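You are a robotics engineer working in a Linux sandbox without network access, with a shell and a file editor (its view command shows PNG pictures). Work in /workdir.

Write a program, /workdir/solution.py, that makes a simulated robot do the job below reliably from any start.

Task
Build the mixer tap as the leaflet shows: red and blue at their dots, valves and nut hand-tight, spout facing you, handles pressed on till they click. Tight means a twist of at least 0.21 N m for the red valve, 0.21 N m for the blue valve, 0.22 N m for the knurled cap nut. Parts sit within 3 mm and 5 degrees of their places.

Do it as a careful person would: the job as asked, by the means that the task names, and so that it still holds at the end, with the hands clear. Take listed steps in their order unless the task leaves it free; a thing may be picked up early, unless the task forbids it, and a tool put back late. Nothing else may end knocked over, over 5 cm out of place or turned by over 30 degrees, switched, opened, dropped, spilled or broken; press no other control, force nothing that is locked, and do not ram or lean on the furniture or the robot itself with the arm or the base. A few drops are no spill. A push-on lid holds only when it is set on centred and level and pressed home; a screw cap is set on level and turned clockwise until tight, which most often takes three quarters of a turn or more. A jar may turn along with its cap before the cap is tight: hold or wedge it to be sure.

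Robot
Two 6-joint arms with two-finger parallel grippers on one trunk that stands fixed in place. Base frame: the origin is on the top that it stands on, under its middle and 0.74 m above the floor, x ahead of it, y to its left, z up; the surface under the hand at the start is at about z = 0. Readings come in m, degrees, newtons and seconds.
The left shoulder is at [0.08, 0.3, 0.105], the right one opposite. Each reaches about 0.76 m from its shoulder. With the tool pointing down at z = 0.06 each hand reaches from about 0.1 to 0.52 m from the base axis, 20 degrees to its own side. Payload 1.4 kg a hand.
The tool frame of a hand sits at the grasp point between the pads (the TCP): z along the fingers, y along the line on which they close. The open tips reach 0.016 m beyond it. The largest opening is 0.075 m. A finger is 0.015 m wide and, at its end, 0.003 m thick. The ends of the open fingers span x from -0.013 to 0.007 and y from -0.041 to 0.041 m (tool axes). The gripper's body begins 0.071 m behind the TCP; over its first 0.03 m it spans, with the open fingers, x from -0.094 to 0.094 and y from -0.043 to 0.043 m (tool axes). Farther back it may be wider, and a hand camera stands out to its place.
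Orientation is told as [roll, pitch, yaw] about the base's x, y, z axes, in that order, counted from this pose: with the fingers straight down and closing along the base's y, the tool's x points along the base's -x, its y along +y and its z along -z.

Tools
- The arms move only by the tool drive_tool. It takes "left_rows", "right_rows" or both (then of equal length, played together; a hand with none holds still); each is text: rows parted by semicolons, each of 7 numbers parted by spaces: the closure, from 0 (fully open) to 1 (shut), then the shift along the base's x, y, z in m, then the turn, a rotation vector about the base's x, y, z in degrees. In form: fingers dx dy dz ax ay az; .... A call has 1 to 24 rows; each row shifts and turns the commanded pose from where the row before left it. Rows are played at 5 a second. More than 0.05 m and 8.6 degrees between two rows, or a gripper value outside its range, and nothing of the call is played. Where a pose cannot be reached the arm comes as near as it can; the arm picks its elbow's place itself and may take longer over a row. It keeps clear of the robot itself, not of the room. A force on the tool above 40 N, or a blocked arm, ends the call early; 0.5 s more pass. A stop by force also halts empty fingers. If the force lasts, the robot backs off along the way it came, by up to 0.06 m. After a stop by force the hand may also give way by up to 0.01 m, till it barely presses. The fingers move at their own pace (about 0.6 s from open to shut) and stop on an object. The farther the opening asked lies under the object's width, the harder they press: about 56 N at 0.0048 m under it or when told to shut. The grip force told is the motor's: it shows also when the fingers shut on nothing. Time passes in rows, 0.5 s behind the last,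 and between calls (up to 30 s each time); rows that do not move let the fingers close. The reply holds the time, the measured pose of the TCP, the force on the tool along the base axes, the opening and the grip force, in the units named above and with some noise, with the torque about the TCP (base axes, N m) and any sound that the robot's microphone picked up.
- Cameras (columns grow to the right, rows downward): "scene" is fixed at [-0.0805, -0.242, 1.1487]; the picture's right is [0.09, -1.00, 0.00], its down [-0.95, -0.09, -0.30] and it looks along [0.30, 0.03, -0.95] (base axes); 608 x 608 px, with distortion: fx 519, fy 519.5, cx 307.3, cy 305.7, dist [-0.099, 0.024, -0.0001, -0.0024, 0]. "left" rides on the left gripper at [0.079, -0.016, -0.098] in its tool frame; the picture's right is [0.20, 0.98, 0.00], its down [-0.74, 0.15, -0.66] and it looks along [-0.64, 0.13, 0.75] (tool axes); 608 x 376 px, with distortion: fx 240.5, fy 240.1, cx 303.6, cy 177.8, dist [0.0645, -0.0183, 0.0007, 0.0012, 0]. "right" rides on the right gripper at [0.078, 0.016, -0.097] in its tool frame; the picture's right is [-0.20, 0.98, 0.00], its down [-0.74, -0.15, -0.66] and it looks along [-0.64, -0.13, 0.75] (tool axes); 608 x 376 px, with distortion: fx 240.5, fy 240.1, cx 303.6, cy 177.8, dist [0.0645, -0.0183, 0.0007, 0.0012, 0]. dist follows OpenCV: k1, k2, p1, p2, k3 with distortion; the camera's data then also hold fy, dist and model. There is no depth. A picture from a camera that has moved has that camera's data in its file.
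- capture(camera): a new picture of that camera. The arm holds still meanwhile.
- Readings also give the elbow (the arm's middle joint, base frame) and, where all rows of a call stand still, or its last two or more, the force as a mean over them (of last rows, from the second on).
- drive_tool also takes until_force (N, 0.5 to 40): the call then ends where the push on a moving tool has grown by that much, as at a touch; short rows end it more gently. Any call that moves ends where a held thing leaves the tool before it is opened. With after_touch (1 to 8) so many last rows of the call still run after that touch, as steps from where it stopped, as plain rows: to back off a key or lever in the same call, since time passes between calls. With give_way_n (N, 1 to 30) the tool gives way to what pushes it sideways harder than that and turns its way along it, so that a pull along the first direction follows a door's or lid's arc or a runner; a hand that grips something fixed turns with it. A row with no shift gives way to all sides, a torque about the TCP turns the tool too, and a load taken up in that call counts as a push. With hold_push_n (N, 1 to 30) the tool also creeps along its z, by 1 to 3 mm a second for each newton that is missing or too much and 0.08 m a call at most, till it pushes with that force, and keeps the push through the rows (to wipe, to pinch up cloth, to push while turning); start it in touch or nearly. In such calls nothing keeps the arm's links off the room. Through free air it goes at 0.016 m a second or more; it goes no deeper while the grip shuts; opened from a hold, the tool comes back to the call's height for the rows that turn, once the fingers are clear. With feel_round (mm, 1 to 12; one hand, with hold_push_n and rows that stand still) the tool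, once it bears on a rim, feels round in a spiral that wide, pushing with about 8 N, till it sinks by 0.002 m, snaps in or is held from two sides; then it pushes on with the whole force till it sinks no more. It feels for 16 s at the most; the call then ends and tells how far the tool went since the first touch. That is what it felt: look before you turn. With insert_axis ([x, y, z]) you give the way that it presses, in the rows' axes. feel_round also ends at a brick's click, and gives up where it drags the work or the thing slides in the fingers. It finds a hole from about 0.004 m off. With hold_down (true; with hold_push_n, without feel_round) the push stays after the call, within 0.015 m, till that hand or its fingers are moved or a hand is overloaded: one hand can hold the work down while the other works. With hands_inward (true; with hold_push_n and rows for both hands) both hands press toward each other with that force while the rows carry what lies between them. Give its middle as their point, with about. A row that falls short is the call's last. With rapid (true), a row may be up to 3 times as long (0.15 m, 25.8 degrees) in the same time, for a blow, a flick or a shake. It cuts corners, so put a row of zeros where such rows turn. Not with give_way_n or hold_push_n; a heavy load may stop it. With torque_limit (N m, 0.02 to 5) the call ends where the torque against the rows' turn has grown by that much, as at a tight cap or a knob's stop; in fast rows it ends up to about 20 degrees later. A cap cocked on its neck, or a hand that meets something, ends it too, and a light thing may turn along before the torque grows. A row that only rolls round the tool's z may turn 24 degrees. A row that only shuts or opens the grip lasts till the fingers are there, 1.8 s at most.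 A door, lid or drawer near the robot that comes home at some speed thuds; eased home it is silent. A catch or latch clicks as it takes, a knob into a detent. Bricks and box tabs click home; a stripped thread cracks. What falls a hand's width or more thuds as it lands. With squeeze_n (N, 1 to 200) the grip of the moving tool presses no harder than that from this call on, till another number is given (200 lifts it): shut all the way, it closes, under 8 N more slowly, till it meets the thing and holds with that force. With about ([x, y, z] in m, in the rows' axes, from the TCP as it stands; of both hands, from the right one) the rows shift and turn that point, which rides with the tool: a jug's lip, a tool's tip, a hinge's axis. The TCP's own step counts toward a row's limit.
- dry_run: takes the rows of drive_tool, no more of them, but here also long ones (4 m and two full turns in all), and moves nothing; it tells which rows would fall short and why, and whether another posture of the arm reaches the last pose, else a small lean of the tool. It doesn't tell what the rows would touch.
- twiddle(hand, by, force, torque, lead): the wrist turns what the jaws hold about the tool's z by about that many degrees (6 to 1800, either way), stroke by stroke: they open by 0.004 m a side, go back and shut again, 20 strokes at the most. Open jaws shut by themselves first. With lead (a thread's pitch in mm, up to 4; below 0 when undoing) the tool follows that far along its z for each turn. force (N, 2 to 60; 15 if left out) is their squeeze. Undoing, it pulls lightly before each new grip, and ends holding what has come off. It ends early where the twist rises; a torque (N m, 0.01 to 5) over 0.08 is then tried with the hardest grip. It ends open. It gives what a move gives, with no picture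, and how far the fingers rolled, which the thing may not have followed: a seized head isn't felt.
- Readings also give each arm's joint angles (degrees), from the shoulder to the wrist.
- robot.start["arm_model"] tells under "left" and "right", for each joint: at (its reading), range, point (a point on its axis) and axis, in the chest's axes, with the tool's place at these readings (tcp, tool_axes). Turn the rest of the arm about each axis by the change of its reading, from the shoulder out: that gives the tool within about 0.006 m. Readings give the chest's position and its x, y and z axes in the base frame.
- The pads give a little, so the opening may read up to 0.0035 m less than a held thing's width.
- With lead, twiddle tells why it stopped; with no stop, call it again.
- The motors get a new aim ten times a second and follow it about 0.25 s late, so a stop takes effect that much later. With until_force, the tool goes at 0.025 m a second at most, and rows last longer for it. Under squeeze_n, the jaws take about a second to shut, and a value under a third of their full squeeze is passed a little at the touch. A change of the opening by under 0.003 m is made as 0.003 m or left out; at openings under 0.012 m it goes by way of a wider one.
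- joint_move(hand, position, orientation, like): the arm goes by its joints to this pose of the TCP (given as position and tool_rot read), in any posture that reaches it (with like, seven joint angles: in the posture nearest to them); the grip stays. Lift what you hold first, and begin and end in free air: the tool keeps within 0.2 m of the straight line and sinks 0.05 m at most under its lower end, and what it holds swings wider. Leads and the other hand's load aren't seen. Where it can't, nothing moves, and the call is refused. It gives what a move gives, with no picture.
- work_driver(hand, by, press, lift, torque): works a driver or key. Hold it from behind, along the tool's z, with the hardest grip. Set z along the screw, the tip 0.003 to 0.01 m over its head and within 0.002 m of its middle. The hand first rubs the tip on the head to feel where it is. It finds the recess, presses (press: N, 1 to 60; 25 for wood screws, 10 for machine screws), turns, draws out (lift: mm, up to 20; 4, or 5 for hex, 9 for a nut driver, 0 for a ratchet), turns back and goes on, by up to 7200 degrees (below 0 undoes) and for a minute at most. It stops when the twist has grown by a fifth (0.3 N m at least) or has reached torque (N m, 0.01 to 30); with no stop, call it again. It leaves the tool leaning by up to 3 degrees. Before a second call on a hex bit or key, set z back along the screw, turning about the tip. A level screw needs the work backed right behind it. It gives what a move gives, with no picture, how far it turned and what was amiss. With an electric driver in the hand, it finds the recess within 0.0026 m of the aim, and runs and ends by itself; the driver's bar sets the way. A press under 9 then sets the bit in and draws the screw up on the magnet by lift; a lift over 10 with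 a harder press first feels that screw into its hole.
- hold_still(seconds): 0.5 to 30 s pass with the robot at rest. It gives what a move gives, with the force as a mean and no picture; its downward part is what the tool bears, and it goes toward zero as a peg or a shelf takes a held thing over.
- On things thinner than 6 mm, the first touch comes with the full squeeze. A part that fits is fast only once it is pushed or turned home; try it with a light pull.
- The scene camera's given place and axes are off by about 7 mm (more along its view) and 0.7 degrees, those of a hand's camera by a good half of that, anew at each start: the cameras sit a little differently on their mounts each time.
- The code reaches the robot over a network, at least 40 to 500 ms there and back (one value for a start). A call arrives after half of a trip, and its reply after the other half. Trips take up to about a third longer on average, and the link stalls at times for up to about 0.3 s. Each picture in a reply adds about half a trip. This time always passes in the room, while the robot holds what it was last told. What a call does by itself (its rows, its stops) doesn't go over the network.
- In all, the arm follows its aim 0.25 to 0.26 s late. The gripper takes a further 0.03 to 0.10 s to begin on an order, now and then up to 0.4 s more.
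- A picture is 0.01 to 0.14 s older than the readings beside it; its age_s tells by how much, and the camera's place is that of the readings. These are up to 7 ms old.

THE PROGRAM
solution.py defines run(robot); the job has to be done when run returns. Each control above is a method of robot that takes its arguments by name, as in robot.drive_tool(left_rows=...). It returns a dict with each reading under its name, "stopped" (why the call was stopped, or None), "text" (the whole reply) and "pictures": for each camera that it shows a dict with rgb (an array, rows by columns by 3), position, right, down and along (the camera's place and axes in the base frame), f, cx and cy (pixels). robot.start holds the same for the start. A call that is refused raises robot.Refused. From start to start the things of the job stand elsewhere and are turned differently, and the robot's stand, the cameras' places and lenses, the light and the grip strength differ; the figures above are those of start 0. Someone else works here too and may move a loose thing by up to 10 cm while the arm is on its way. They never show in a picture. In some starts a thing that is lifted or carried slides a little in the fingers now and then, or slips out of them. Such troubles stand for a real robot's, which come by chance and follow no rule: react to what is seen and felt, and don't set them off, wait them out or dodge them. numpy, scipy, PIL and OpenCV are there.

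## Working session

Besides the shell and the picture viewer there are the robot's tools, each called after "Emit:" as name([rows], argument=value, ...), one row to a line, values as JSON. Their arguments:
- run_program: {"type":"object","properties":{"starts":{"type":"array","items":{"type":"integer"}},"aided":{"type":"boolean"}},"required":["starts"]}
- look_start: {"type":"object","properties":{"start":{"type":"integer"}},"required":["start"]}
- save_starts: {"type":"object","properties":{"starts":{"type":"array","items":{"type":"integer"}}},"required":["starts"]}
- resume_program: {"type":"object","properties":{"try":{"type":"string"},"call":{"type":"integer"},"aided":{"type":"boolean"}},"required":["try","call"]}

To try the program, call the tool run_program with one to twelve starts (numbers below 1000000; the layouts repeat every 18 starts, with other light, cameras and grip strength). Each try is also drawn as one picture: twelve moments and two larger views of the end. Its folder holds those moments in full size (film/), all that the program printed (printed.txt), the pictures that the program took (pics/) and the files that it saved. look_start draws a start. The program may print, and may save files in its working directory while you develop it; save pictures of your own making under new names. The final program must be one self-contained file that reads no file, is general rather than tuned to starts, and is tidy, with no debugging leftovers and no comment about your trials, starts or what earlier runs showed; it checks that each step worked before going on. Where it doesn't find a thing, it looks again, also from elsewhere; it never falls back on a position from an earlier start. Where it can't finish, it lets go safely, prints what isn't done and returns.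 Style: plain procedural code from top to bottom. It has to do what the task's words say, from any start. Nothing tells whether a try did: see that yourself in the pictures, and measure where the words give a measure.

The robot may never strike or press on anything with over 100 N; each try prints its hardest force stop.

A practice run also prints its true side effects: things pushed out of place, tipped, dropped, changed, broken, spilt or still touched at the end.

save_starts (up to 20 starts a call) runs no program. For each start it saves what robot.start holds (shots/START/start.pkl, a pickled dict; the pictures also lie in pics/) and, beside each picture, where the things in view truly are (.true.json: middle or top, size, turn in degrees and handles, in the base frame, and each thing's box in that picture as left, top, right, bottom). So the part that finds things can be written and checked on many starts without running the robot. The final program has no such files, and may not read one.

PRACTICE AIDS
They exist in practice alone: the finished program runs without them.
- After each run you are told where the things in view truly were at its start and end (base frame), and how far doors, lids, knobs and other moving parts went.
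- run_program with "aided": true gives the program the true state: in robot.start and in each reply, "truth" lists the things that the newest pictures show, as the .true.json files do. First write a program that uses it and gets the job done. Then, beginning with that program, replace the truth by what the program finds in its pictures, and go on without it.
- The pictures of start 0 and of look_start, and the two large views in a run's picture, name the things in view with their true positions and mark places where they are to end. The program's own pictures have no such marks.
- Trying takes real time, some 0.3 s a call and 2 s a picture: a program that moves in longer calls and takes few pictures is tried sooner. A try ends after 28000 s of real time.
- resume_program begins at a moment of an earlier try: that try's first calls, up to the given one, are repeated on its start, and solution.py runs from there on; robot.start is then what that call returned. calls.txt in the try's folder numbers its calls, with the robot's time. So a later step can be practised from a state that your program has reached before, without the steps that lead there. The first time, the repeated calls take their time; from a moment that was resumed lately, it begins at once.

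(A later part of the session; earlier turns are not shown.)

View /workdir/v/sc0.png

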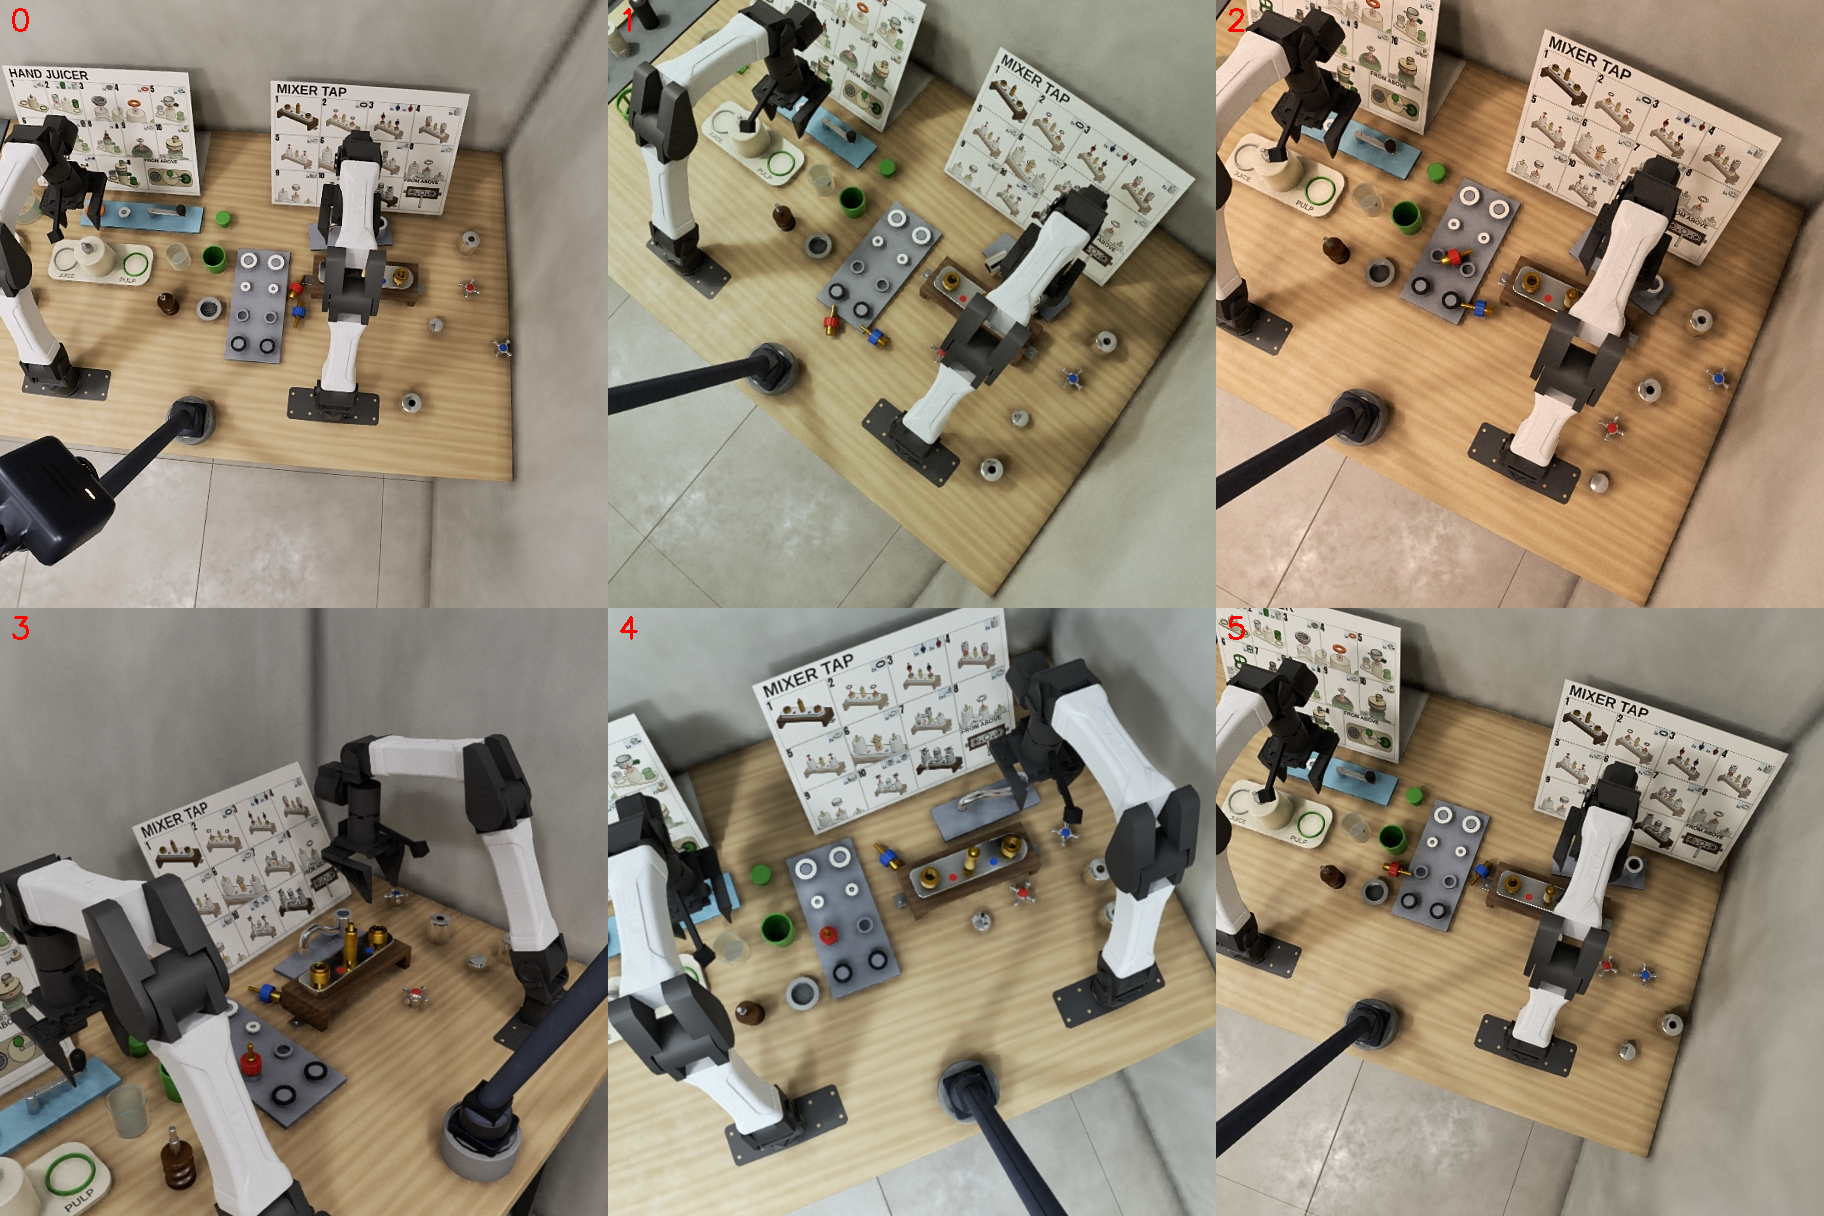

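View /workdir/v/sc1.png

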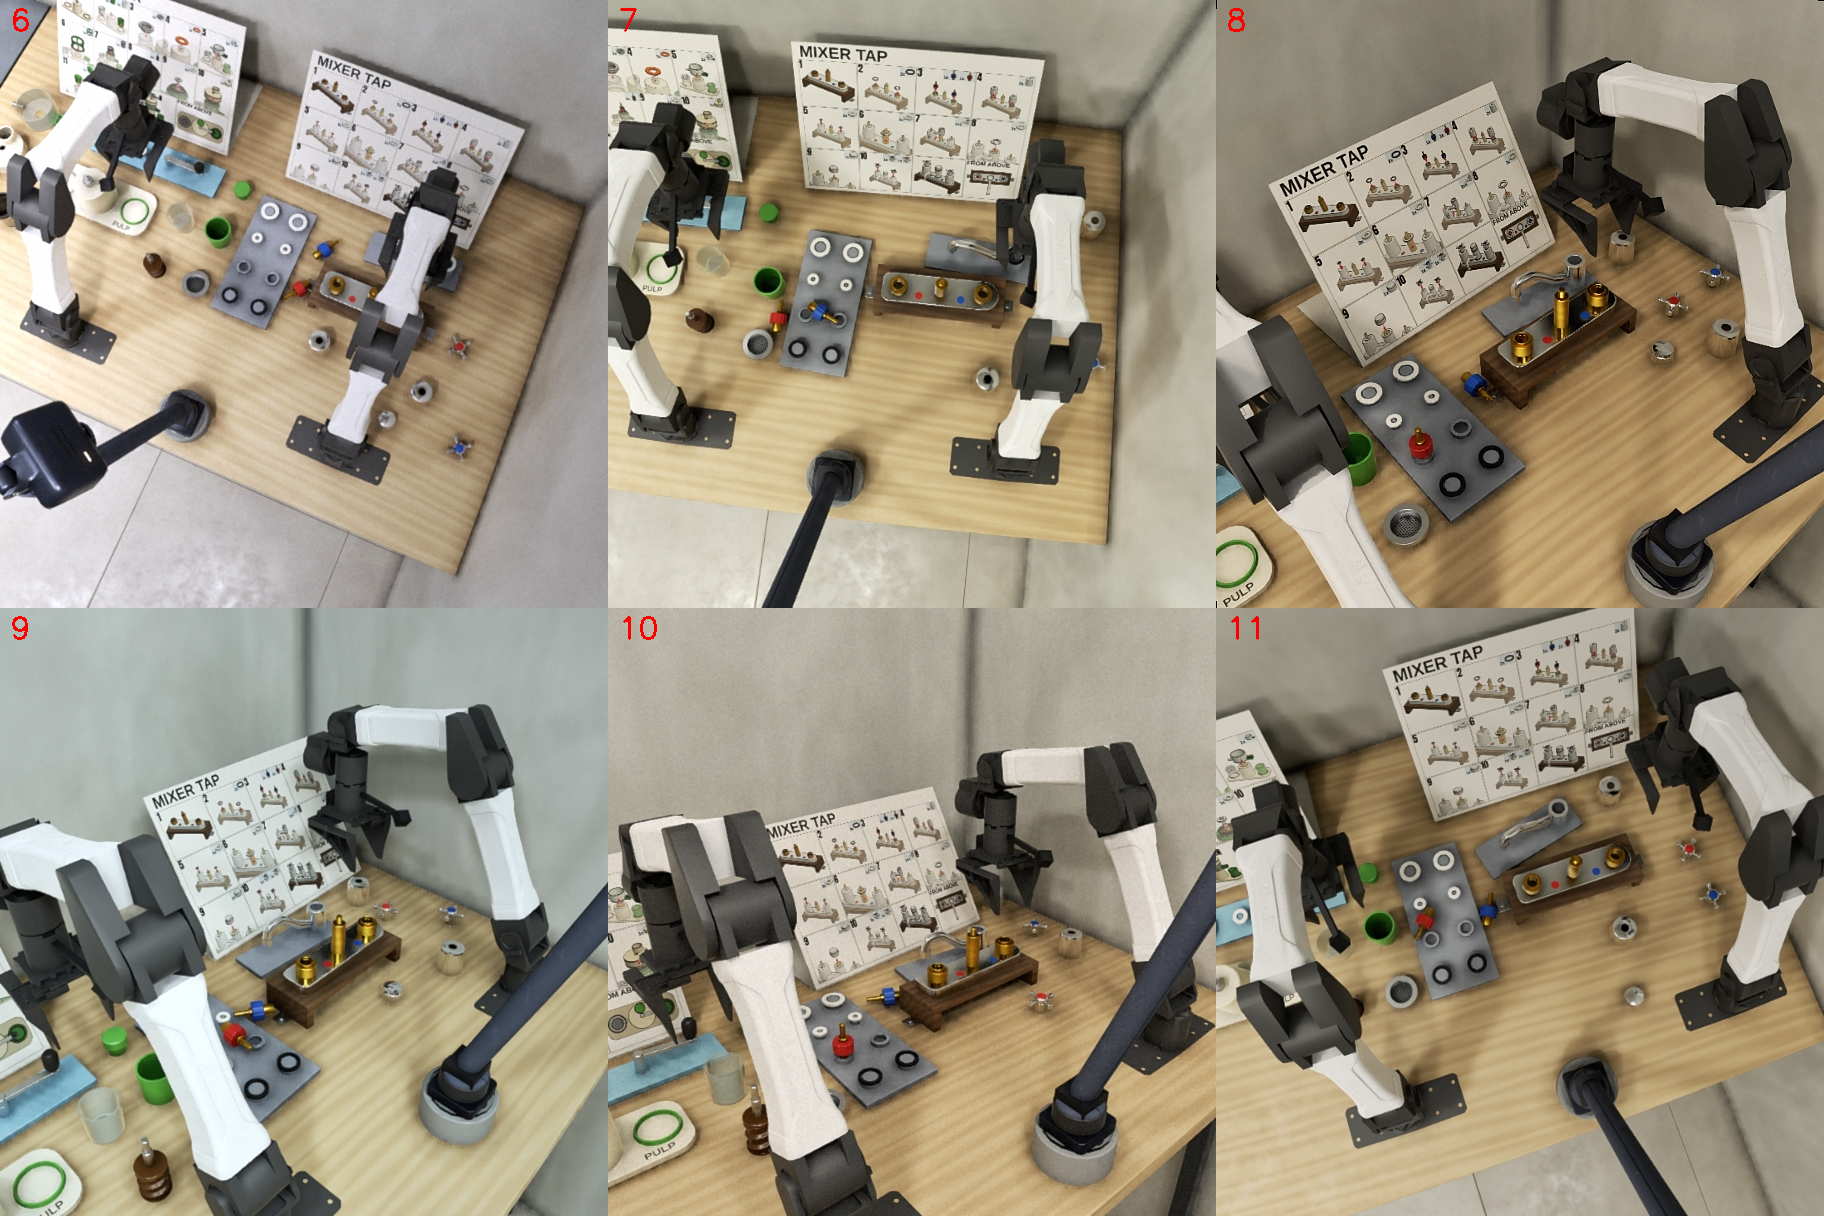

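View /workdir/v/sc2.png

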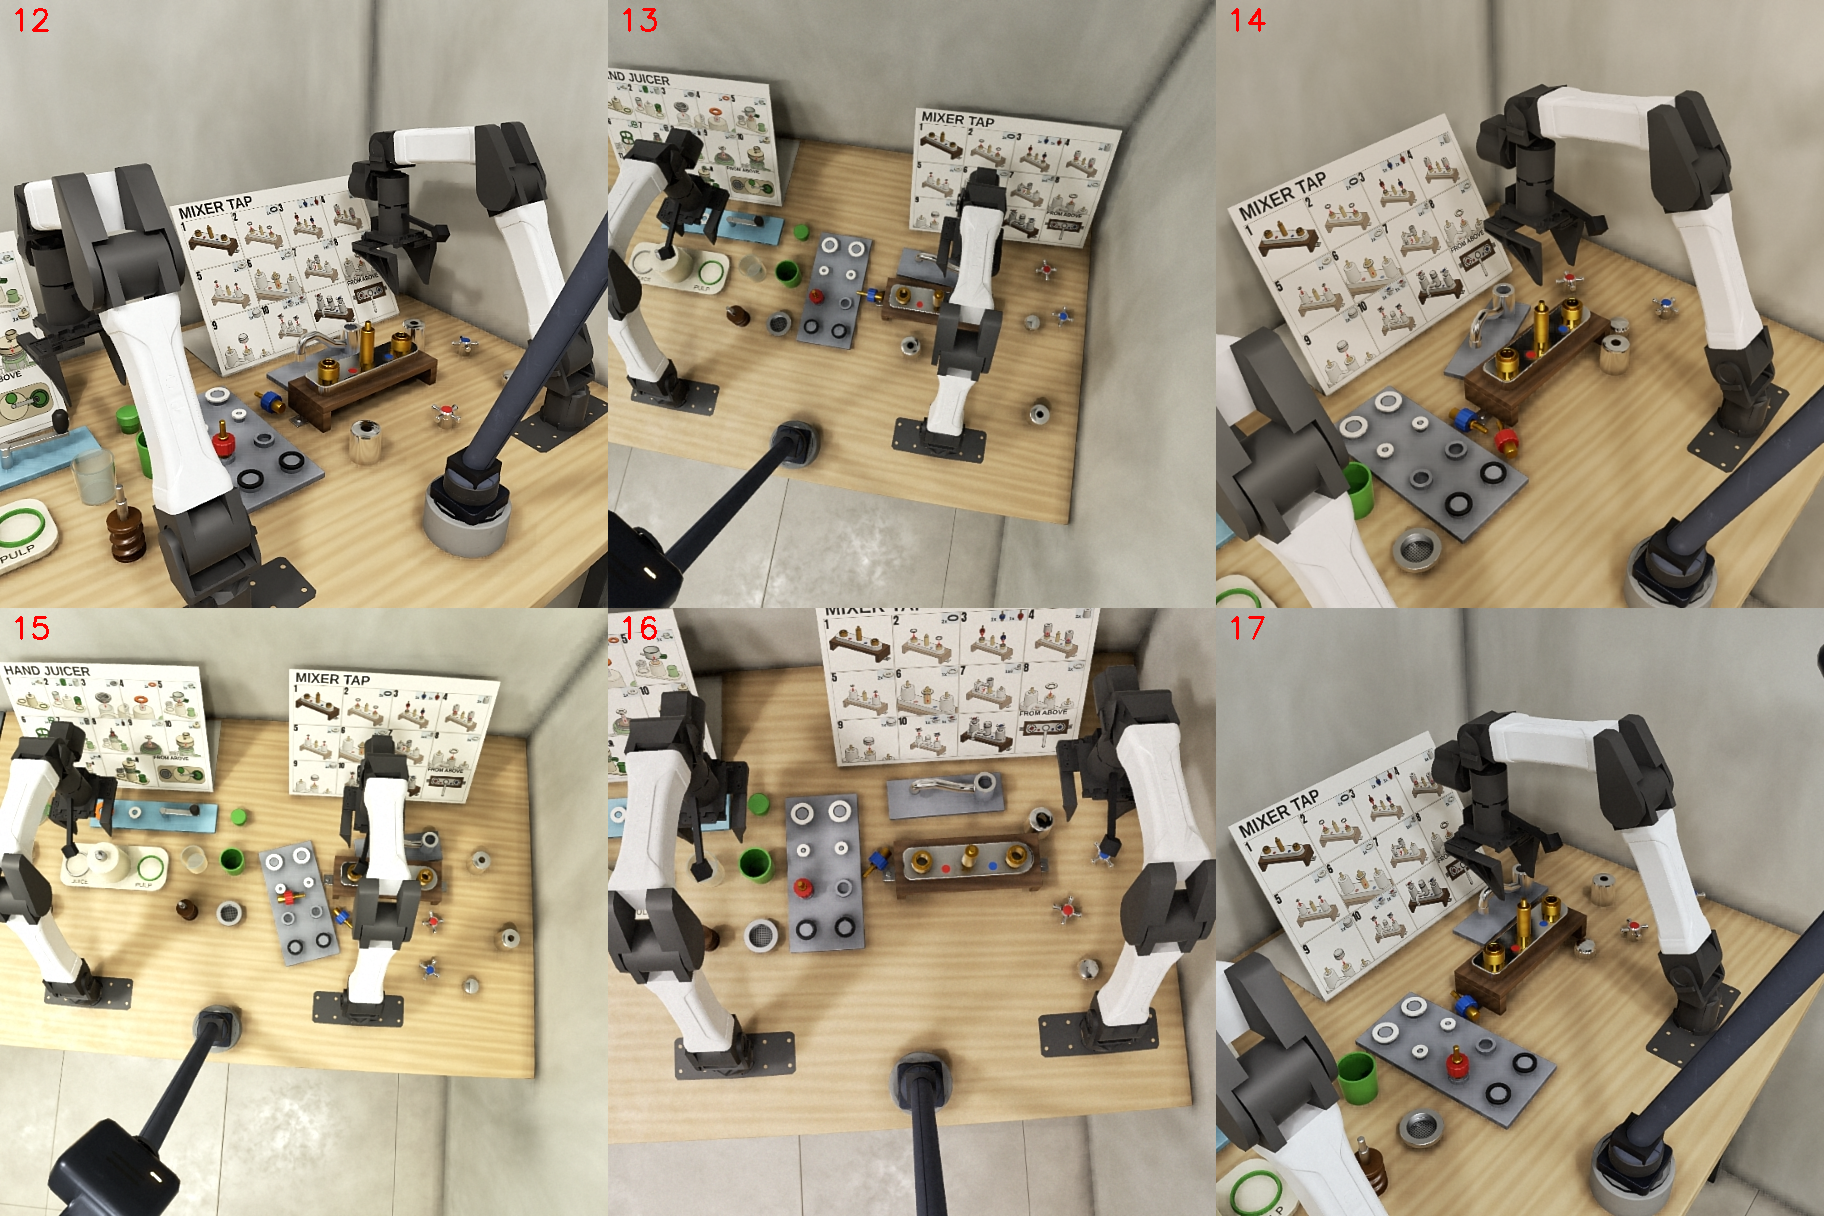

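```bash
cd /workdir; python3 -c "
import json
for s in range(18):
    T=json.load(open(f'shots/{s}/pics/000_scene.true.json'))['things']
    print('---',s)
    for t in sorted(T,key=lambda t:t['name']):
        if 'juicer' in t['name'] or 'orange' in t['name'] or 'thrust' in t['name']: continue
        print('  ',t['name'][:14].ljust(14),t['centre'],int(t['yaw']),t['tilt'],t['foot_top_z'] if 'valve' in t['name'] or 'spout' in t['name'] else '', [k for k in t if k not in ('name','centre','size','yaw','tilt','foot_top_z','box')] or '')
" | grep -v 'ring\|black' 
```

```text
--- 0
   blue valve     [0.256, -0.206, 0.016] -8 90 [0.0, 0.031] 
   blue-capped ha [0.215, -0.669, 0.014] 140 0  
   knurled cap nu [0.258, -0.518, 0.011] 77 0  
   large white ri [0.377, -0.079, 0.02] -90 0  
   large white ri [0.377, -0.143, 0.02] -90 0  
   red valve      [0.323, -0.198, 0.016] 157 90 [0.0, 0.031] 
   red-capped han [0.351, -0.595, 0.014] -111 0  
   small white ri [0.312, -0.079, 0.02] -90 0  
   small white ri [0.312, -0.143, 0.02] -90 0  
   swivel spout   [0.473, -0.322, 0.045] -170 2 [0.007, 0.083] 
   valve shroud   [0.466, -0.595, 0.023] -164 0 [0.0, 0.047] 
   valve shroud   [0.074, -0.463, 0.023] -50 0 [0.0, 0.047] 
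--- 1
   blue valve     [0.178, -0.112, 0.016] -88 90 [0.0, 0.031] 
   blue-capped ha [0.351, -0.475, 0.014] -10 0  
   knurled cap nu [0.227, -0.439, 0.011] 75 0  
   large white ri [0.401, 0.007, 0.02] -89 0  
   large white ri [0.403, -0.057, 0.02] -89 0  
   red valve      [0.15, -0.027, 0.016] -147 90 [0.0, 0.031] 
   red-capped han [0.234, -0.242, 0.014] -84 0  
   small white ri [0.336, 0.005, 0.02] -89 0  
   small white ri [0.338, -0.059, 0.02] -89 0  
   swivel spout   [0.442, -0.274, 0.023] 69 90 [-0.001, 0.047] 
   valve shroud   [0.447, -0.485, 0.023] -67 0 [0.0, 0.047] 
   valve shroud   [0.113, -0.45, 0.023] 116 0 [0.0, 0.047] 
--- 2
   blue valve     [0.274, -0.098, 0.016] -76 90 [0.0, 0.031] 
   blue-capped ha [0.347, -0.552, 0.014] 76 0  
   knurled cap nu [0.087, -0.434, 0.011] 7 0  
   large white ri [0.464, 0.015, 0.02] -90 0  
   large white ri [0.464, -0.049, 0.02] -90 0  
   red valve      [0.345, -0.021, 0.026] 138 90 [0.01, 0.041] 
   red-capped han [0.182, -0.413, 0.014] 89 0  
   small white ri [0.399, 0.015, 0.02] -90 0  
   small white ri [0.399, -0.049, 0.02] -90 0  
   swivel spout   [0.459, -0.318, 0.045] 167 2 [0.007, 0.083] 
   valve shroud   [0.27, -0.444, 0.023] 35 0 [0.0, 0.047] 
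   valve shroud   [0.427, -0.479, 0.023] 150 0 [0.0, 0.047] 
--- 3
   blue valve     [0.429, -0.025, 0.016] -161 90 [0.0, 0.031] 
   blue-capped ha [0.452, -0.427, 0.014] 50 0  
   clear juice cu [0.368, 0.285, 0.026] -90 0  
   crank          [0.478, 0.329, 0.039] -90 4  
   knurled cap nu [0.211, -0.35, 0.011] 90 0  
   large white ri [0.442, 0.113, 0.02] -91 0  
   large white ri [0.441, 0.049, 0.02] -91 0  
   red valve      [0.309, 0.115, 0.041] -91 0 [0.01, 0.072] 
   red-capped han [0.235, -0.188, 0.014] 89 0  
   small white ri [0.377, 0.114, 0.02] -91 0  
   small white ri [0.376, 0.05, 0.02] -91 0  
   swivel spout   [0.448, -0.2, 0.045] -176 2 [0.007, 0.083] 
   valve shroud   [0.316, -0.382, 0.023] 13 0 [0.0, 0.047] 
   valve shroud   [0.18, -0.416, 0.023] 66 0 [0.0, 0.047] 
--- 4
   blue valve     [0.431, -0.025, 0.016] -160 90 [0.0, 0.031] 
   blue-capped ha [0.348, -0.344, 0.014] 144 0  
   clear juice cu [0.368, 0.285, 0.026] -90 0  
   crank          [0.478, 0.329, 0.039] -90 4  
   knurled cap nu [0.255, -0.135, 0.011] 129 0  
   large white ri [0.46, 0.117, 0.02] -91 0  
   large white ri [0.459, 0.053, 0.02] -91 0  
   red valve      [0.327, 0.12, 0.041] -91 0 [0.01, 0.072] 
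   red-capped han [0.273, -0.222, 0.014] 36 0  
   small white ri [0.395, 0.119, 0.02] -91 0  
   small white ri [0.394, 0.055, 0.02] -91 0  
   swivel spout   [0.458, -0.244, 0.045] -178 2 [0.007, 0.083] 
   valve shroud   [0.176, -0.354, 0.023] 92 0 [0.0, 0.047] 
   valve shroud   [0.258, -0.364, 0.023] -134 0 [0.0, 0.047] 
--- 5
   blue valve     [0.362, -0.097, 0.016] -20 90 [0.0, 0.031] 
   blue-capped ha [0.268, -0.483, 0.014] 106 0  
   knurled cap nu [0.113, -0.495, 0.011] -124 0  
   large white ri [0.458, 0.022, 0.02] -90 0  
   large white ri [0.458, -0.042, 0.02] -90 0  
   red valve      [0.313, 0.07, 0.016] 91 90 [0.0, 0.031] 
   red-capped han [0.261, -0.403, 0.014] 79 0  
   small white ri [0.393, 0.022, 0.02] -90 0  
   small white ri [0.393, -0.042, 0.02] -90 0  
   swivel spout   [0.464, -0.339, 0.045] -171 2 [0.007, 0.083] 
   valve shroud   [0.278, -0.28, 0.023] -153 0 [0.0, 0.047] 
   valve shroud   [0.189, -0.559, 0.023] -125 0 [0.0, 0.047] 
--- 6
   blue valve     [0.429, -0.119, 0.016] 150 90 [0.0, 0.031] 
   blue-capped ha [0.152, -0.514, 0.014] -52 0  
   knurled cap nu [0.151, -0.365, 0.011] -101 0  
   large white ri [0.458, 0.022, 0.02] -90 0  
   large white ri [0.458, -0.042, 0.02] -90 0  
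   red valve      [0.322, -0.099, 0.016] -34 90 [0.0, 0.031] 
   red-capped han [0.34, -0.445, 0.014] -132 0  
   small white ri [0.393, 0.022, 0.02] -90 0  
   small white ri [0.393, -0.042, 0.02] -90 0  
   swivel spout   [0.48, -0.305, 0.045] -177 2 [0.007, 0.083] 
   valve shroud   [0.222, -0.406, 0.023] -24 0 [0.0, 0.047] 
   valve shroud   [0.237, -0.184, 0.023] 123 0 [0.0, 0.047] 
--- 7
   blue valve     [0.292, 0.062, 0.025] -27 90 [0.006, 0.044] 
   blue-capped ha [0.253, -0.445, 0.014] -106 0  
   clear juice cu [0.368, 0.285, 0.026] -90 0  
   crank          [0.478, 0.329, 0.039] -90 4  
   grey spout res [0.436, -0.218, 0.023] -94 0 [0.0, 0.046] 
   large white ri [0.421, 0.086, 0.02] -94 0  
   large white ri [0.416, 0.022, 0.02] -94 0  
   red valve      [0.28, 0.146, 0.016] 179 90 [0.0, 0.031] 
   red-capped han [0.413, -0.376, 0.014] 52 0  
   small white ri [0.356, 0.091, 0.02] -94 0  
   small white ri [0.352, 0.027, 0.02] -94 0  
   swivel spout   [0.435, -0.228, 0.045] 176 2 [0.007, 0.083] 
   valve shroud   [0.523, -0.432, 0.023] 132 0 [0.0, 0.047] 
   valve shroud   [0.201, -0.251, 0.023] 112 0 [0.0, 0.047] 
--- 8
   blue valve     [0.365, -0.004, 0.016] 2 90 [0.0, 0.031] 
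   blue-capped ha [0.288, -0.448, 0.014] 27 0  
   clear juice cu [0.368, 0.285, 0.026] -90 0  
   crank          [0.478, 0.329, 0.039] -90 4  
   knurled cap nu [0.237, -0.259, 0.011] -135 0  
   large white ri [0.458, 0.122, 0.02] -90 0  
   large white ri [0.458, 0.058, 0.02] -90 0  
   red valve      [0.325, 0.122, 0.041] -90 0 [0.01, 0.072] 
   red-capped han [0.289, -0.343, 0.014] 24 0  
   small white ri [0.393, 0.122, 0.02] -90 0  
   small white ri [0.393, 0.058, 0.02] -90 0  
   swivel spout   [0.448, -0.215, 0.045] 174 2 [0.007, 0.083] 
   valve shroud   [0.187, -0.341, 0.023] -73 0 [0.0, 0.047] 
   valve shroud   [0.441, -0.382, 0.023] 28 0 [0.0, 0.047] 
--- 9
   blue valve     [0.331, 0.059, 0.016] -123 90 [0.0, 0.031] 
   blue-capped ha [0.251, -0.379, 0.014] -167 0  
   crank          [0.428, 0.379, 0.039] -90 4  
   green pusher   [0.428, 0.245, 0.016] -90 0  
   knurled cap nu [0.205, -0.132, 0.011] -93 0  
   large white ri [0.413, 0.17, 0.02] -88 0  
   large white ri [0.415, 0.106, 0.02] -88 0  
   red valve      [0.3, 0.12, 0.025] 87 90 [0.006, 0.044] 
   red-capped han [0.348, -0.303, 0.014] 106 0  
   small white ri [0.349, 0.168, 0.02] -88 0  
   small white ri [0.35, 0.104, 0.02] -88 0  
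   swivel spout   [0.418, -0.123, 0.045] 177 2 [0.007, 0.083] 
   valve shroud   [0.176, -0.259, 0.023] 141 0 [0.0, 0.047] 
   valve shroud   [0.426, -0.314, 0.023] 57 0 [0.0, 0.047] 
--- 10
   blue valve     [0.416, -0.017, 0.016] -116 90 [0.0, 0.031] 
   blue-capped ha [0.436, -0.407, 0.014] -138 0  
   clear juice cu [0.368, 0.285, 0.026] -90 0  
   crank          [0.478, 0.329, 0.039] -90 4  
   green pulp cup [0.368, 0.198, 0.026] -90 0  
   large white ri [0.458, 0.122, 0.02] -90 0  
   large white ri [0.458, 0.058, 0.02] -90 0  
   red valve      [0.325, 0.122, 0.041] -90 0 [0.01, 0.072] 
   red-capped han [0.241, -0.209, 0.014] -99 0  
   small white ri [0.393, 0.122, 0.02] -90 0  
   small white ri [0.393, 0.058, 0.02] -90 0  
   swivel spout   [0.451, -0.2, 0.045] 174 2 [0.007, 0.083] 
   valve shroud   [0.338, -0.402, 0.023] 112 0 [0.0, 0.047] 
   valve shroud   [0.6, -0.45, 0.023] 4 0 [0.0, 0.047] 
--- 11
   blue valve     [0.345, 0.058, 0.015] 64 90 [-0.007, 0.037] 
   blue-capped ha [0.236, -0.331, 0.014] 176 0  
   clear juice cu [0.368, 0.335, 0.026] -90 0  
   green pulp cup [0.368, 0.248, 0.026] -90 0  
   knurled cap nu [0.115, -0.131, 0.011] -57 0  
   large white ri [0.458, 0.172, 0.02] -90 0  
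   large white ri [0.458, 0.108, 0.02] -90 0  
   red valve      [0.354, 0.176, 0.025] 46 90 [0.003, 0.047] 
   red-capped han [0.331, -0.324, 0.014] -51 0  
   small white ri [0.393, 0.172, 0.02] -90 0  
   small white ri [0.393, 0.108, 0.02] -90 0  
   swivel spout   [0.459, -0.065, 0.045] -166 2 [0.007, 0.083] 
   valve shroud   [0.488, -0.227, 0.023] 12 0 [0.0, 0.047] 
   valve shroud   [0.229, -0.153, 0.023] 99 0 [0.0, 0.047] 
--- 12
   blue valve     [0.353, 0.049, 0.016] -172 90 [0.0, 0.031] 
   blue-capped ha [0.293, -0.338, 0.014] -126 0  
   clear juice cu [0.318, 0.335, 0.026] -90 0  
   crank          [0.428, 0.379, 0.039] -90 4  
   green pusher   [0.428, 0.245, 0.016] -90 0  
   knurled cap nu [0.173, -0.321, 0.011] 120 0  
   large white ri [0.408, 0.172, 0.02] -90 0  
   large white ri [0.408, 0.108, 0.02] -90 0  
   red valve      [0.275, 0.172, 0.041] -90 0 [0.01, 0.072] 
   red-capped han [0.16, -0.141, 0.014] 6 0  
   small white ri [0.343, 0.108, 0.02] -90 0  
   swivel spout   [0.409, -0.111, 0.045] -176 2 [0.007, 0.083] 
   valve shroud   [0.178, 0.004, 0.023] -151 0 [0.0, 0.047] 
   valve shroud   [0.373, -0.285, 0.023] 164 0 [0.0, 0.047] 
--- 13
   blue valve     [0.354, -0.094, 0.017] 158 95 [-0.005, 0.039] 
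   blue-capped ha [0.372, -0.535, 0.014] -9 0  
   knurled cap nu [0.35, -0.469, 0.011] -175 0  
   large white ri [0.458, 0.022, 0.02] -90 0  
   large white ri [0.458, -0.042, 0.02] -90 0  
   red valve      [0.325, 0.022, 0.041] -90 0 [0.01, 0.072] 
   red-capped han [0.478, -0.488, 0.014] 13 0  
   small white ri [0.393, 0.022, 0.02] -90 0  
   small white ri [0.393, -0.042, 0.02] -90 0  
   swivel spout   [0.442, -0.255, 0.045] 176 2 [0.007, 0.083] 
   valve shroud   [0.247, -0.206, 0.023] -130 0 [0.0, 0.047] 
   valve shroud   [0.145, -0.5, 0.023] -85 0 [0.0, 0.047] 
--- 14
   blue draining  [0.478, 0.35, 0.014] -90 0  
   blue valve     [0.346, -0.04, 0.015] 94 90 [-0.007, 0.037] 
   blue-capped ha [0.271, -0.438, 0.014] -2 0  
   clear juice cu [0.368, 0.235, 0.026] -90 0  
   crank          [0.478, 0.279, 0.039] -90 4  
   knurled cap nu [0.307, -0.352, 0.011] -73 0  
   large white ri [0.458, 0.072, 0.02] -90 0  
   large white ri [0.458, 0.008, 0.02] -90 0  
   red valve      [0.288, -0.05, 0.016] 148 90 [0.0, 0.031] 
   red-capped han [0.438, -0.392, 0.014] 141 0  
   small white ri [0.393, 0.072, 0.02] -90 0  
   small white ri [0.393, 0.008, 0.02] -90 0  
   swivel spout   [0.456, -0.21, 0.045] -160 2 [0.007, 0.083] 
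   valve shroud   [0.267, -0.28, 0.023] -128 0 [0.0, 0.047] 
--- 15
   blue valve     [0.255, -0.259, 0.016] 47 90 [0.0, 0.031] 
   blue-capped ha [0.152, -0.451, 0.014] -118 0  
   knurled cap nu [0.123, -0.546, 0.011] 106 0  
   large white ri [0.376, -0.094, 0.02] -73 0  
   large white ri [0.395, -0.155, 0.02] -73 0  
   red valve      [0.296, -0.139, 0.025] 14 90 [0.006, 0.044] 
   red-capped han [0.26, -0.456, 0.014] 12 0  
   small white ri [0.315, -0.113, 0.02] -71 0  
   small white ri [0.333, -0.175, 0.02] -73 0  
   swivel spout   [0.43, -0.386, 0.045] -170 2 [0.007, 0.083] 
   valve shroud   [0.403, -0.561, 0.023] 138 0 [0.0, 0.047] 
   valve shroud   [0.229, -0.625, 0.023] 164 0 [0.0, 0.047] 
--- 16
   blue valve     [0.364, 0.052, 0.015] 44 90 [-0.004, 0.034] 
   blue-capped ha [0.355, -0.334, 0.014] -152 0  
   clear juice cu [0.368, 0.335, 0.026] -90 0  
   green pulp cup [0.368, 0.248, 0.026] -90 0  
   knurled cap nu [0.164, -0.288, 0.011] 148 0  
   large white ri [0.458, 0.172, 0.02] -90 0  
   large white ri [0.458, 0.108, 0.02] -90 0  
   red valve      [0.325, 0.172, 0.041] -90 0 [0.01, 0.072] 
   red-capped han [0.262, -0.261, 0.014] -113 0  
   small white ri [0.393, 0.172, 0.02] -90 0  
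   small white ri [0.393, 0.108, 0.02] -90 0  
   swivel spout   [0.48, -0.084, 0.045] -179 2 [0.007, 0.083] 
   valve shroud   [0.416, -0.229, 0.023] -66 0 [0.0, 0.047] 
   valve shroud   [0.475, -0.39, 0.023] 63 0 [0.0, 0.047] 
--- 17
   blue valve     [0.353, -0.104, 0.017] 144 86 [-0.001, 0.036] 
   blue-capped ha [0.196, -0.557, 0.014] -44 0  
   knurled cap nu [0.28, -0.33, 0.011] -52 0  
   large white ri [0.405, 0.011, 0.02] -87 0  
   large white ri [0.408, -0.053, 0.02] -87 0  
   red valve      [0.272, 0.003, 0.041] -87 0 [0.01, 0.072] 
   red-capped han [0.234, -0.413, 0.014] -39 0  
   small white ri [0.34, 0.007, 0.02] -87 0  
   small white ri [0.343, -0.057, 0.02] -87 0  
   swivel spout   [0.462, -0.347, 0.045] -178 2 [0.007, 0.083] 
   valve shroud   [0.532, -0.514, 0.023] 10 0 [0.0, 0.047] 
   valve shroud   [0.336, -0.477, 0.023] -78 0 [0.0, 0.047] 
```

```bash
cd /workdir; cat > solution.py <<'EOF'
import numpy as np, pickle
from scipy.spatial.transform import Rotation as Rot
R0=np.diag([-1.,1,-1])
def run(robot):
    s=robot.start
    print(s.keys())
    # look at leaflet with the right hand camera
    def pose(r):
        return np.array(r['right_position']), Rot.from_euler('xyz',r['right_tool_rot'],degrees=True)
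    r=robot.drive_tool(right_rows='0 0 0 0.04 0 0 0; 0 -0.03 0 0.04 0 0 0; 0 -0.03 0 0.02 0 0 0')
    print(r['text'])
    print(r.keys(), r['pictures'].keys())
    d=robot.dry_run(right_rows='0 0 0 0 0 0 170')
    print(d)
    r=robot.drive_tool(right_rows=';'.join(['0 0 0 0 0 -5 0']*4))
    print(r['text'])
    r=robot.capture(camera='right')
    print(r['text'])
    r=robot.drive_tool(right_rows=';'.join(['0 0.01 0.01 0 0 -5 0']*4))
    r=robot.capture(camera='right')
    r=robot.drive_tool(right_rows=';'.join(['0 0.01 0.01 0 0 0 0']*4))
    r=robot.capture(camera='right')
    r=robot.capture(camera='scene')
    print(r['text'])
EOF
```

```text
(no output)
```

Emit:
run_program(starts=[16], aided=true)

```text
start 16: the program ran to its end; ended at 7 s after 9 calls; force stops 0; side effects: none; picture: runs/003_start16/film.png
truly, at the start (base frame, m): black sealing washer middle [0.258, 0.172, 0.021], turned -90.0 degrees; valve shroud middle [0.416, -0.229, 0.023], turned -66.0 degrees; small white ring middle [0.393, 0.172, 0.02], turned -90.0 degrees; large white ring middle [0.458, 0.172, 0.02], turned -90.0 degrees; black sealing washer middle [0.258, 0.108, 0.021], turned -90.0 degrees; valve shroud middle [0.475, -0.39, 0.023], turned 63.0 degrees; small white ring middle [0.393, 0.108, 0.02], turned -90.0 degrees; large white ring middle [0.458, 0.108, 0.02], turned -90.0 degrees; swivel spout middle [0.48, -0.084, 0.045], turned -179.0 degrees; red valve middle [0.325, 0.172, 0.041], turned -90.0 degrees; red-capped handle middle [0.262, -0.261, 0.014], turned -113.0 degrees; blue valve middle [0.364, 0.052, 0.015], turned 44.0 degrees; blue-capped handle middle [0.355, -0.334, 0.014], turned -152.0 degrees; knurled cap nut middle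 [0.164, -0.288, 0.011], turned 148.0 degrees; clear juice cup middle [0.368, 0.335, 0.026], turned -90.0 degrees; green pulp cup middle [0.368, 0.248, 0.026], turned -90.0 degrees
truly, at the end (base frame, m): black sealing washer middle [0.258, 0.172, 0.021], turned -90.0 degrees; valve shroud middle [0.416, -0.229, 0.023], turned -66.0 degrees; small white ring middle [0.393, 0.172, 0.02], turned -90.0 degrees; large white ring middle [0.458, 0.172, 0.02], turned -90.0 degrees; black sealing washer middle [0.258, 0.108, 0.021], turned -90.0 degrees; valve shroud middle [0.475, -0.39, 0.023], turned 63.0 degrees; small white ring middle [0.393, 0.108, 0.02], turned -90.0 degrees; large white ring middle [0.458, 0.108, 0.02], turned -90.0 degrees; swivel spout middle [0.48, -0.084, 0.045], turned -179.0 degrees; red valve middle [0.325, 0.172, 0.041], turned -90.0 degrees; red-capped handle middle [0.262, -0.261, 0.014], turned -113.0 degrees; blue valve middle [0.364, 0.052, 0.015], turned 44.0 degrees; blue-capped handle middle [0.355, -0.334, 0.014], turned -152.0 degrees; knurled cap nut middle [0.164, -0.288, 0.011], turned 148.0 degrees; clear juice cup middle [0.368, 0.335, 0.026], turned -90.0 degrees; green pulp cup middle [0.368, 0.248, 0.026], turned -90.0 degrees
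k sealing washer', 'centre': [0.258, 0.108, 0.021], 'size': [0.034, 0.034, 0.005], 'yaw': -90.0, 'tilt': 0, 'foot_top_z': [0.018, 0.023]}, {'name': 'valve shroud', 'centre': [0.475, -0.39, 0.023], 'size': [0.046, 0.046, 0.046], 'yaw': 63.0, 'tilt': 0, 'foot_top_z': [0.0, 0.047]}, {'name': 'small white ring', 'centre': [0.393, 0.108, 0.02], 'size': [0.022, 0.022, 0.004], 'yaw': -90.0, 'tilt': 0, 'foot_top_z': [0.018, 0.022]}, {'name': 'large white ring', 'centre': [0.458, 0.108, 0.02], 'size': [0.038, 0.036, 0.004], 'yaw': -90.0, 'tilt': 0, 'foot_top_z': [0.018, 0.022]}, {'name': 'swivel spout', 'centre': [0.48, -0.084, 0.045], 'size': [0.036, 0.145, 0.073], 'yaw': -179.0, 'tilt': 2, 'foot_top_z': [0.007, 0.083]}, {'name': 'red valve', 'centre': [0.325, 0.172, 0.041], 'size': [0.031, 0.031, 0.062], 'yaw': -90.0, 'tilt': 0, 'foot_top_z': [0.01, 0.072]}, {'name': 'red-capped handle', 'centre': [0.262, -0.261, 0.014], 'size': [0.05, 0.05, 0.028], 'yaw': -113.0, 'tilt': 0, 'foot_top_z': [0.0, 0.028]}, {'name': 'blue valve', 'centre': [0.364, 0.052, 0.015], 'size': [0.031, 0.031, 0.062], 'yaw': 44.0, 'tilt': 90, 'foot_top_z': [-0.004, 0.034]}, {'name': 'blue-capped handle', 'centre': [0.355, -0.334, 0.014], 'size': [0.05, 0.05, 0.028], 'yaw': -152.0, 'tilt': 0, 'foot_top_z': [0.0, 0.028]}, {'name': 'knurled cap nut', 'centre': [0.164, -0.288, 0.011], 'size': [0.036, 0.036, 0.022], 'yaw': 148.0, 'tilt': 0, 'foot_top_z': [0.0, 0.022]}, {'name': 'clear juice cup', 'centre': [0.368, 0.335, 0.026], 'size': [0.054, 0.053, 0.052], 'yaw': -90.0, 'tilt': 0, 'foot_top_z': [0.0, 0.052]}, {'name': 'green pulp cup', 'centre': [0.368, 0.248, 0.026], 'size': [0.054, 0.053, 0.052], 'yaw': -90.0, 'tilt': 0, 'foot_top_z': [0.0, 0.052]}], 'pictures': {}}
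t: 2.6
left_position: [0.3974, 0.2968, 0.1102]
left_tool_rot: [-0.2, 1.3, 0.0]
left_force: [0.6, -0.7, -0.6]
left_moment: [-0.02, -0.01, 0.0]
left_opening: 0.075
left_gripper_force: 0.1
left_joint angles: [0.4, 25.8, 0.0, 76.5, 79.1, 89.8, 0.4]
left_elbow: [0.1949, 0.299, 0.3428]
right_position: [0.3966, -0.2967, 0.1436]
right_tool_rot: [0.2, -18.0, 0.0]
right_force: [1.4, 0.1, -0.2]
right_moment: [0.01, 0.07, 0.01]
right_opening: 0.075
right_gripper_force: 0.0
right_joint angles: [0.5, 7.1, 0.0, 92.4, 62.5, 89.9, 0.4]
right_elbow: [0.1132, -0.2999, 0.3671]
right joints allow a turn about the tool's z of: [120.0, -120.0]
chest position: [-0.0, 0.0, 0.105]
chest axes: [[1.0, 0.0, 0.0], [0.0, 1.0, 0.0], [0.0, 0.0, 1.0]]
taken
taken
```

```bash
cd /workdir; ls -R runs/003_start16; cut -c1-600 runs/003_start16/printed.txt | head -80; cat runs/003_start16/calls.txt
```

```text
runs/003_start16:
calls.txt
film
film.png
pics
printed.txt
solution.py

runs/003_start16/film:
00_0s.png
01_0s.png
02_6s.png
03_6s.png
04_6s.png
05_6s.png
06_7s.png
07_7s.png
08_7s.png
09_7s.png
10_7s.png
11_7s.png

runs/003_start16/pics:
000_left.json
000_left.png
000_right.json
000_right.png
000_scene.json
000_scene.png
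004_right.json
004_right.png
006_right.json
006_right.png
009_right.json
009_right.png
010_scene.json
010_scene.png
dict_keys(['stopped', 'text', 't', 'left_position', 'left_tool_rot', 'left_force', 'left_moment', 'left_opening', 'left_gripper_force', 'left_joint angles', 'left_elbow', 'right_position', 'right_tool_rot', 'right_force', 'right_moment', 'right_opening', 'right_gripper_force', 'right_joint angles', 'right_elbow', 'chest position', 'chest axes', 'truth', 'pictures', 'arm_model'])
t: 0.9
left_position: [0.3974, 0.2969, 0.1102]
left_tool_rot: [-0.2, 1.3, 0.1]
left_force: [-0.7, -0.7, 0.8]
left_moment: [-0.04, 0.0, 0.0]
left_opening: 0.075
left_gripper_force: 0.2
left_joint angles: [0.4, 25.8, 0.0, 76.5, 79.1, 89.8, 0.4]
left_elbow: [0.1949, 0.299, 0.3428]
right_position: [0.3965, -0.297, 0.144]
right_tool_rot: [0.3, 1.9, -0.1]
right_force: [2.3, 0.2, 1.5]
right_moment: [0.0, 0.01, -0.02]
right_opening: 0.075
right_gripper_force: 0.0
right_joint angles: [0.3, 26.9, 0.0, 67.2, 87.8, 89.7, 0.4]
right_elbow: [0.2001, -0.299, 0.34]
right hand out of reach, approached as far as the arm can: row 1 (row 1: joint 4 at its end (1 is at the shoulder); short by 0.015 m and 0.0 degrees)
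right joints allow a turn about the tool's z of: [120.0, -120.0]
chest position: [-0.0, 0.0, 0.105]
chest axes: [[1.0, 0.0, 0.0], [0.0, 1.0, 0.0], [0.0, 0.0, 1.0]]
dict_keys(['stopped', 'text', 't', 'left_position', 'left_tool_rot', 'left_force', 'left_moment', 'left_opening', 'left_gripper_force', 'left_joint angles', 'left_elbow', 'right_position', 'right_tool_rot', 'right_force', 'right_moment', 'right_opening', 'right_gripper_force', 'right_joint angles', 'right_elbow', 'right hand out of reach, approached as far as the arm can', "right joints allow a turn about the tool's z of", 'chest position', 'chest axes', 'truth', 'pictures']) dict_keys([])
{'stopped': None, 'text': 'right hand would fall short: row 1 (row 1: joint 6 at its end (1 is at the shoulder); short by 0.002 m and 44.0 degrees; no clear posture reaches the last pose from here)', 'right hand would fall short': 'row 1 (row 1: joint 6 at its end (1 is at the shoulder); short by 0.002 m and 44.0 degrees; no clear posture reaches the last pose from here)', 'truth': [{'name': 'black sealing washer', 'centre': [0.258, 0.172, 0.021], 'size': [0.034, 0.034, 0.005], 'yaw': -90.0, 'tilt': 0, 'foot_top_z': [0.018, 0.023]}, {'name': 'valve shroud', 'centre': [0.416, -0.229, 0.023], 's
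t: 2.6
left_position: [0.3974, 0.2968, 0.1102]
left_tool_rot: [-0.2, 1.3, 0.0]
left_force: [0.6, -0.7, -0.6]
left_moment: [-0.02, -0.01, 0.0]
left_opening: 0.075
left_gripper_force: 0.1
left_joint angles: [0.4, 25.8, 0.0, 76.5, 79.1, 89.8, 0.4]
left_elbow: [0.1949, 0.299, 0.3428]
right_position: [0.3966, -0.2967, 0.1436]
right_tool_rot: [0.2, -18.0, 0.0]
right_force: [1.4, 0.1, -0.2]
right_moment: [0.01, 0.07, 0.01]
right_opening: 0.075
right_gripper_force: 0.0
right_joint angles: [0.5, 7.1, 0.0, 92.4, 62.5, 89.9, 0.4]
right_elbow: [0.1132, -0.2999, 0.3671]
right joints allow a turn about the tool's z of: [120.0, -120.0]
chest position: [-0.0, 0.0, 0.105]
chest axes: [[1.0, 0.0, 0.0], [0.0, 1.0, 0.0], [0.0, 0.0, 1.0]]
taken
taken
1 0.9 s drive_tool
2 1.1 s dry_run
3 2.6 s drive_tool
4 2.8 s capture
5 4.4 s drive_tool
6 4.6 s capture
7 6.2 s drive_tool
8 6.3 s capture
9 6.6 s capture
```

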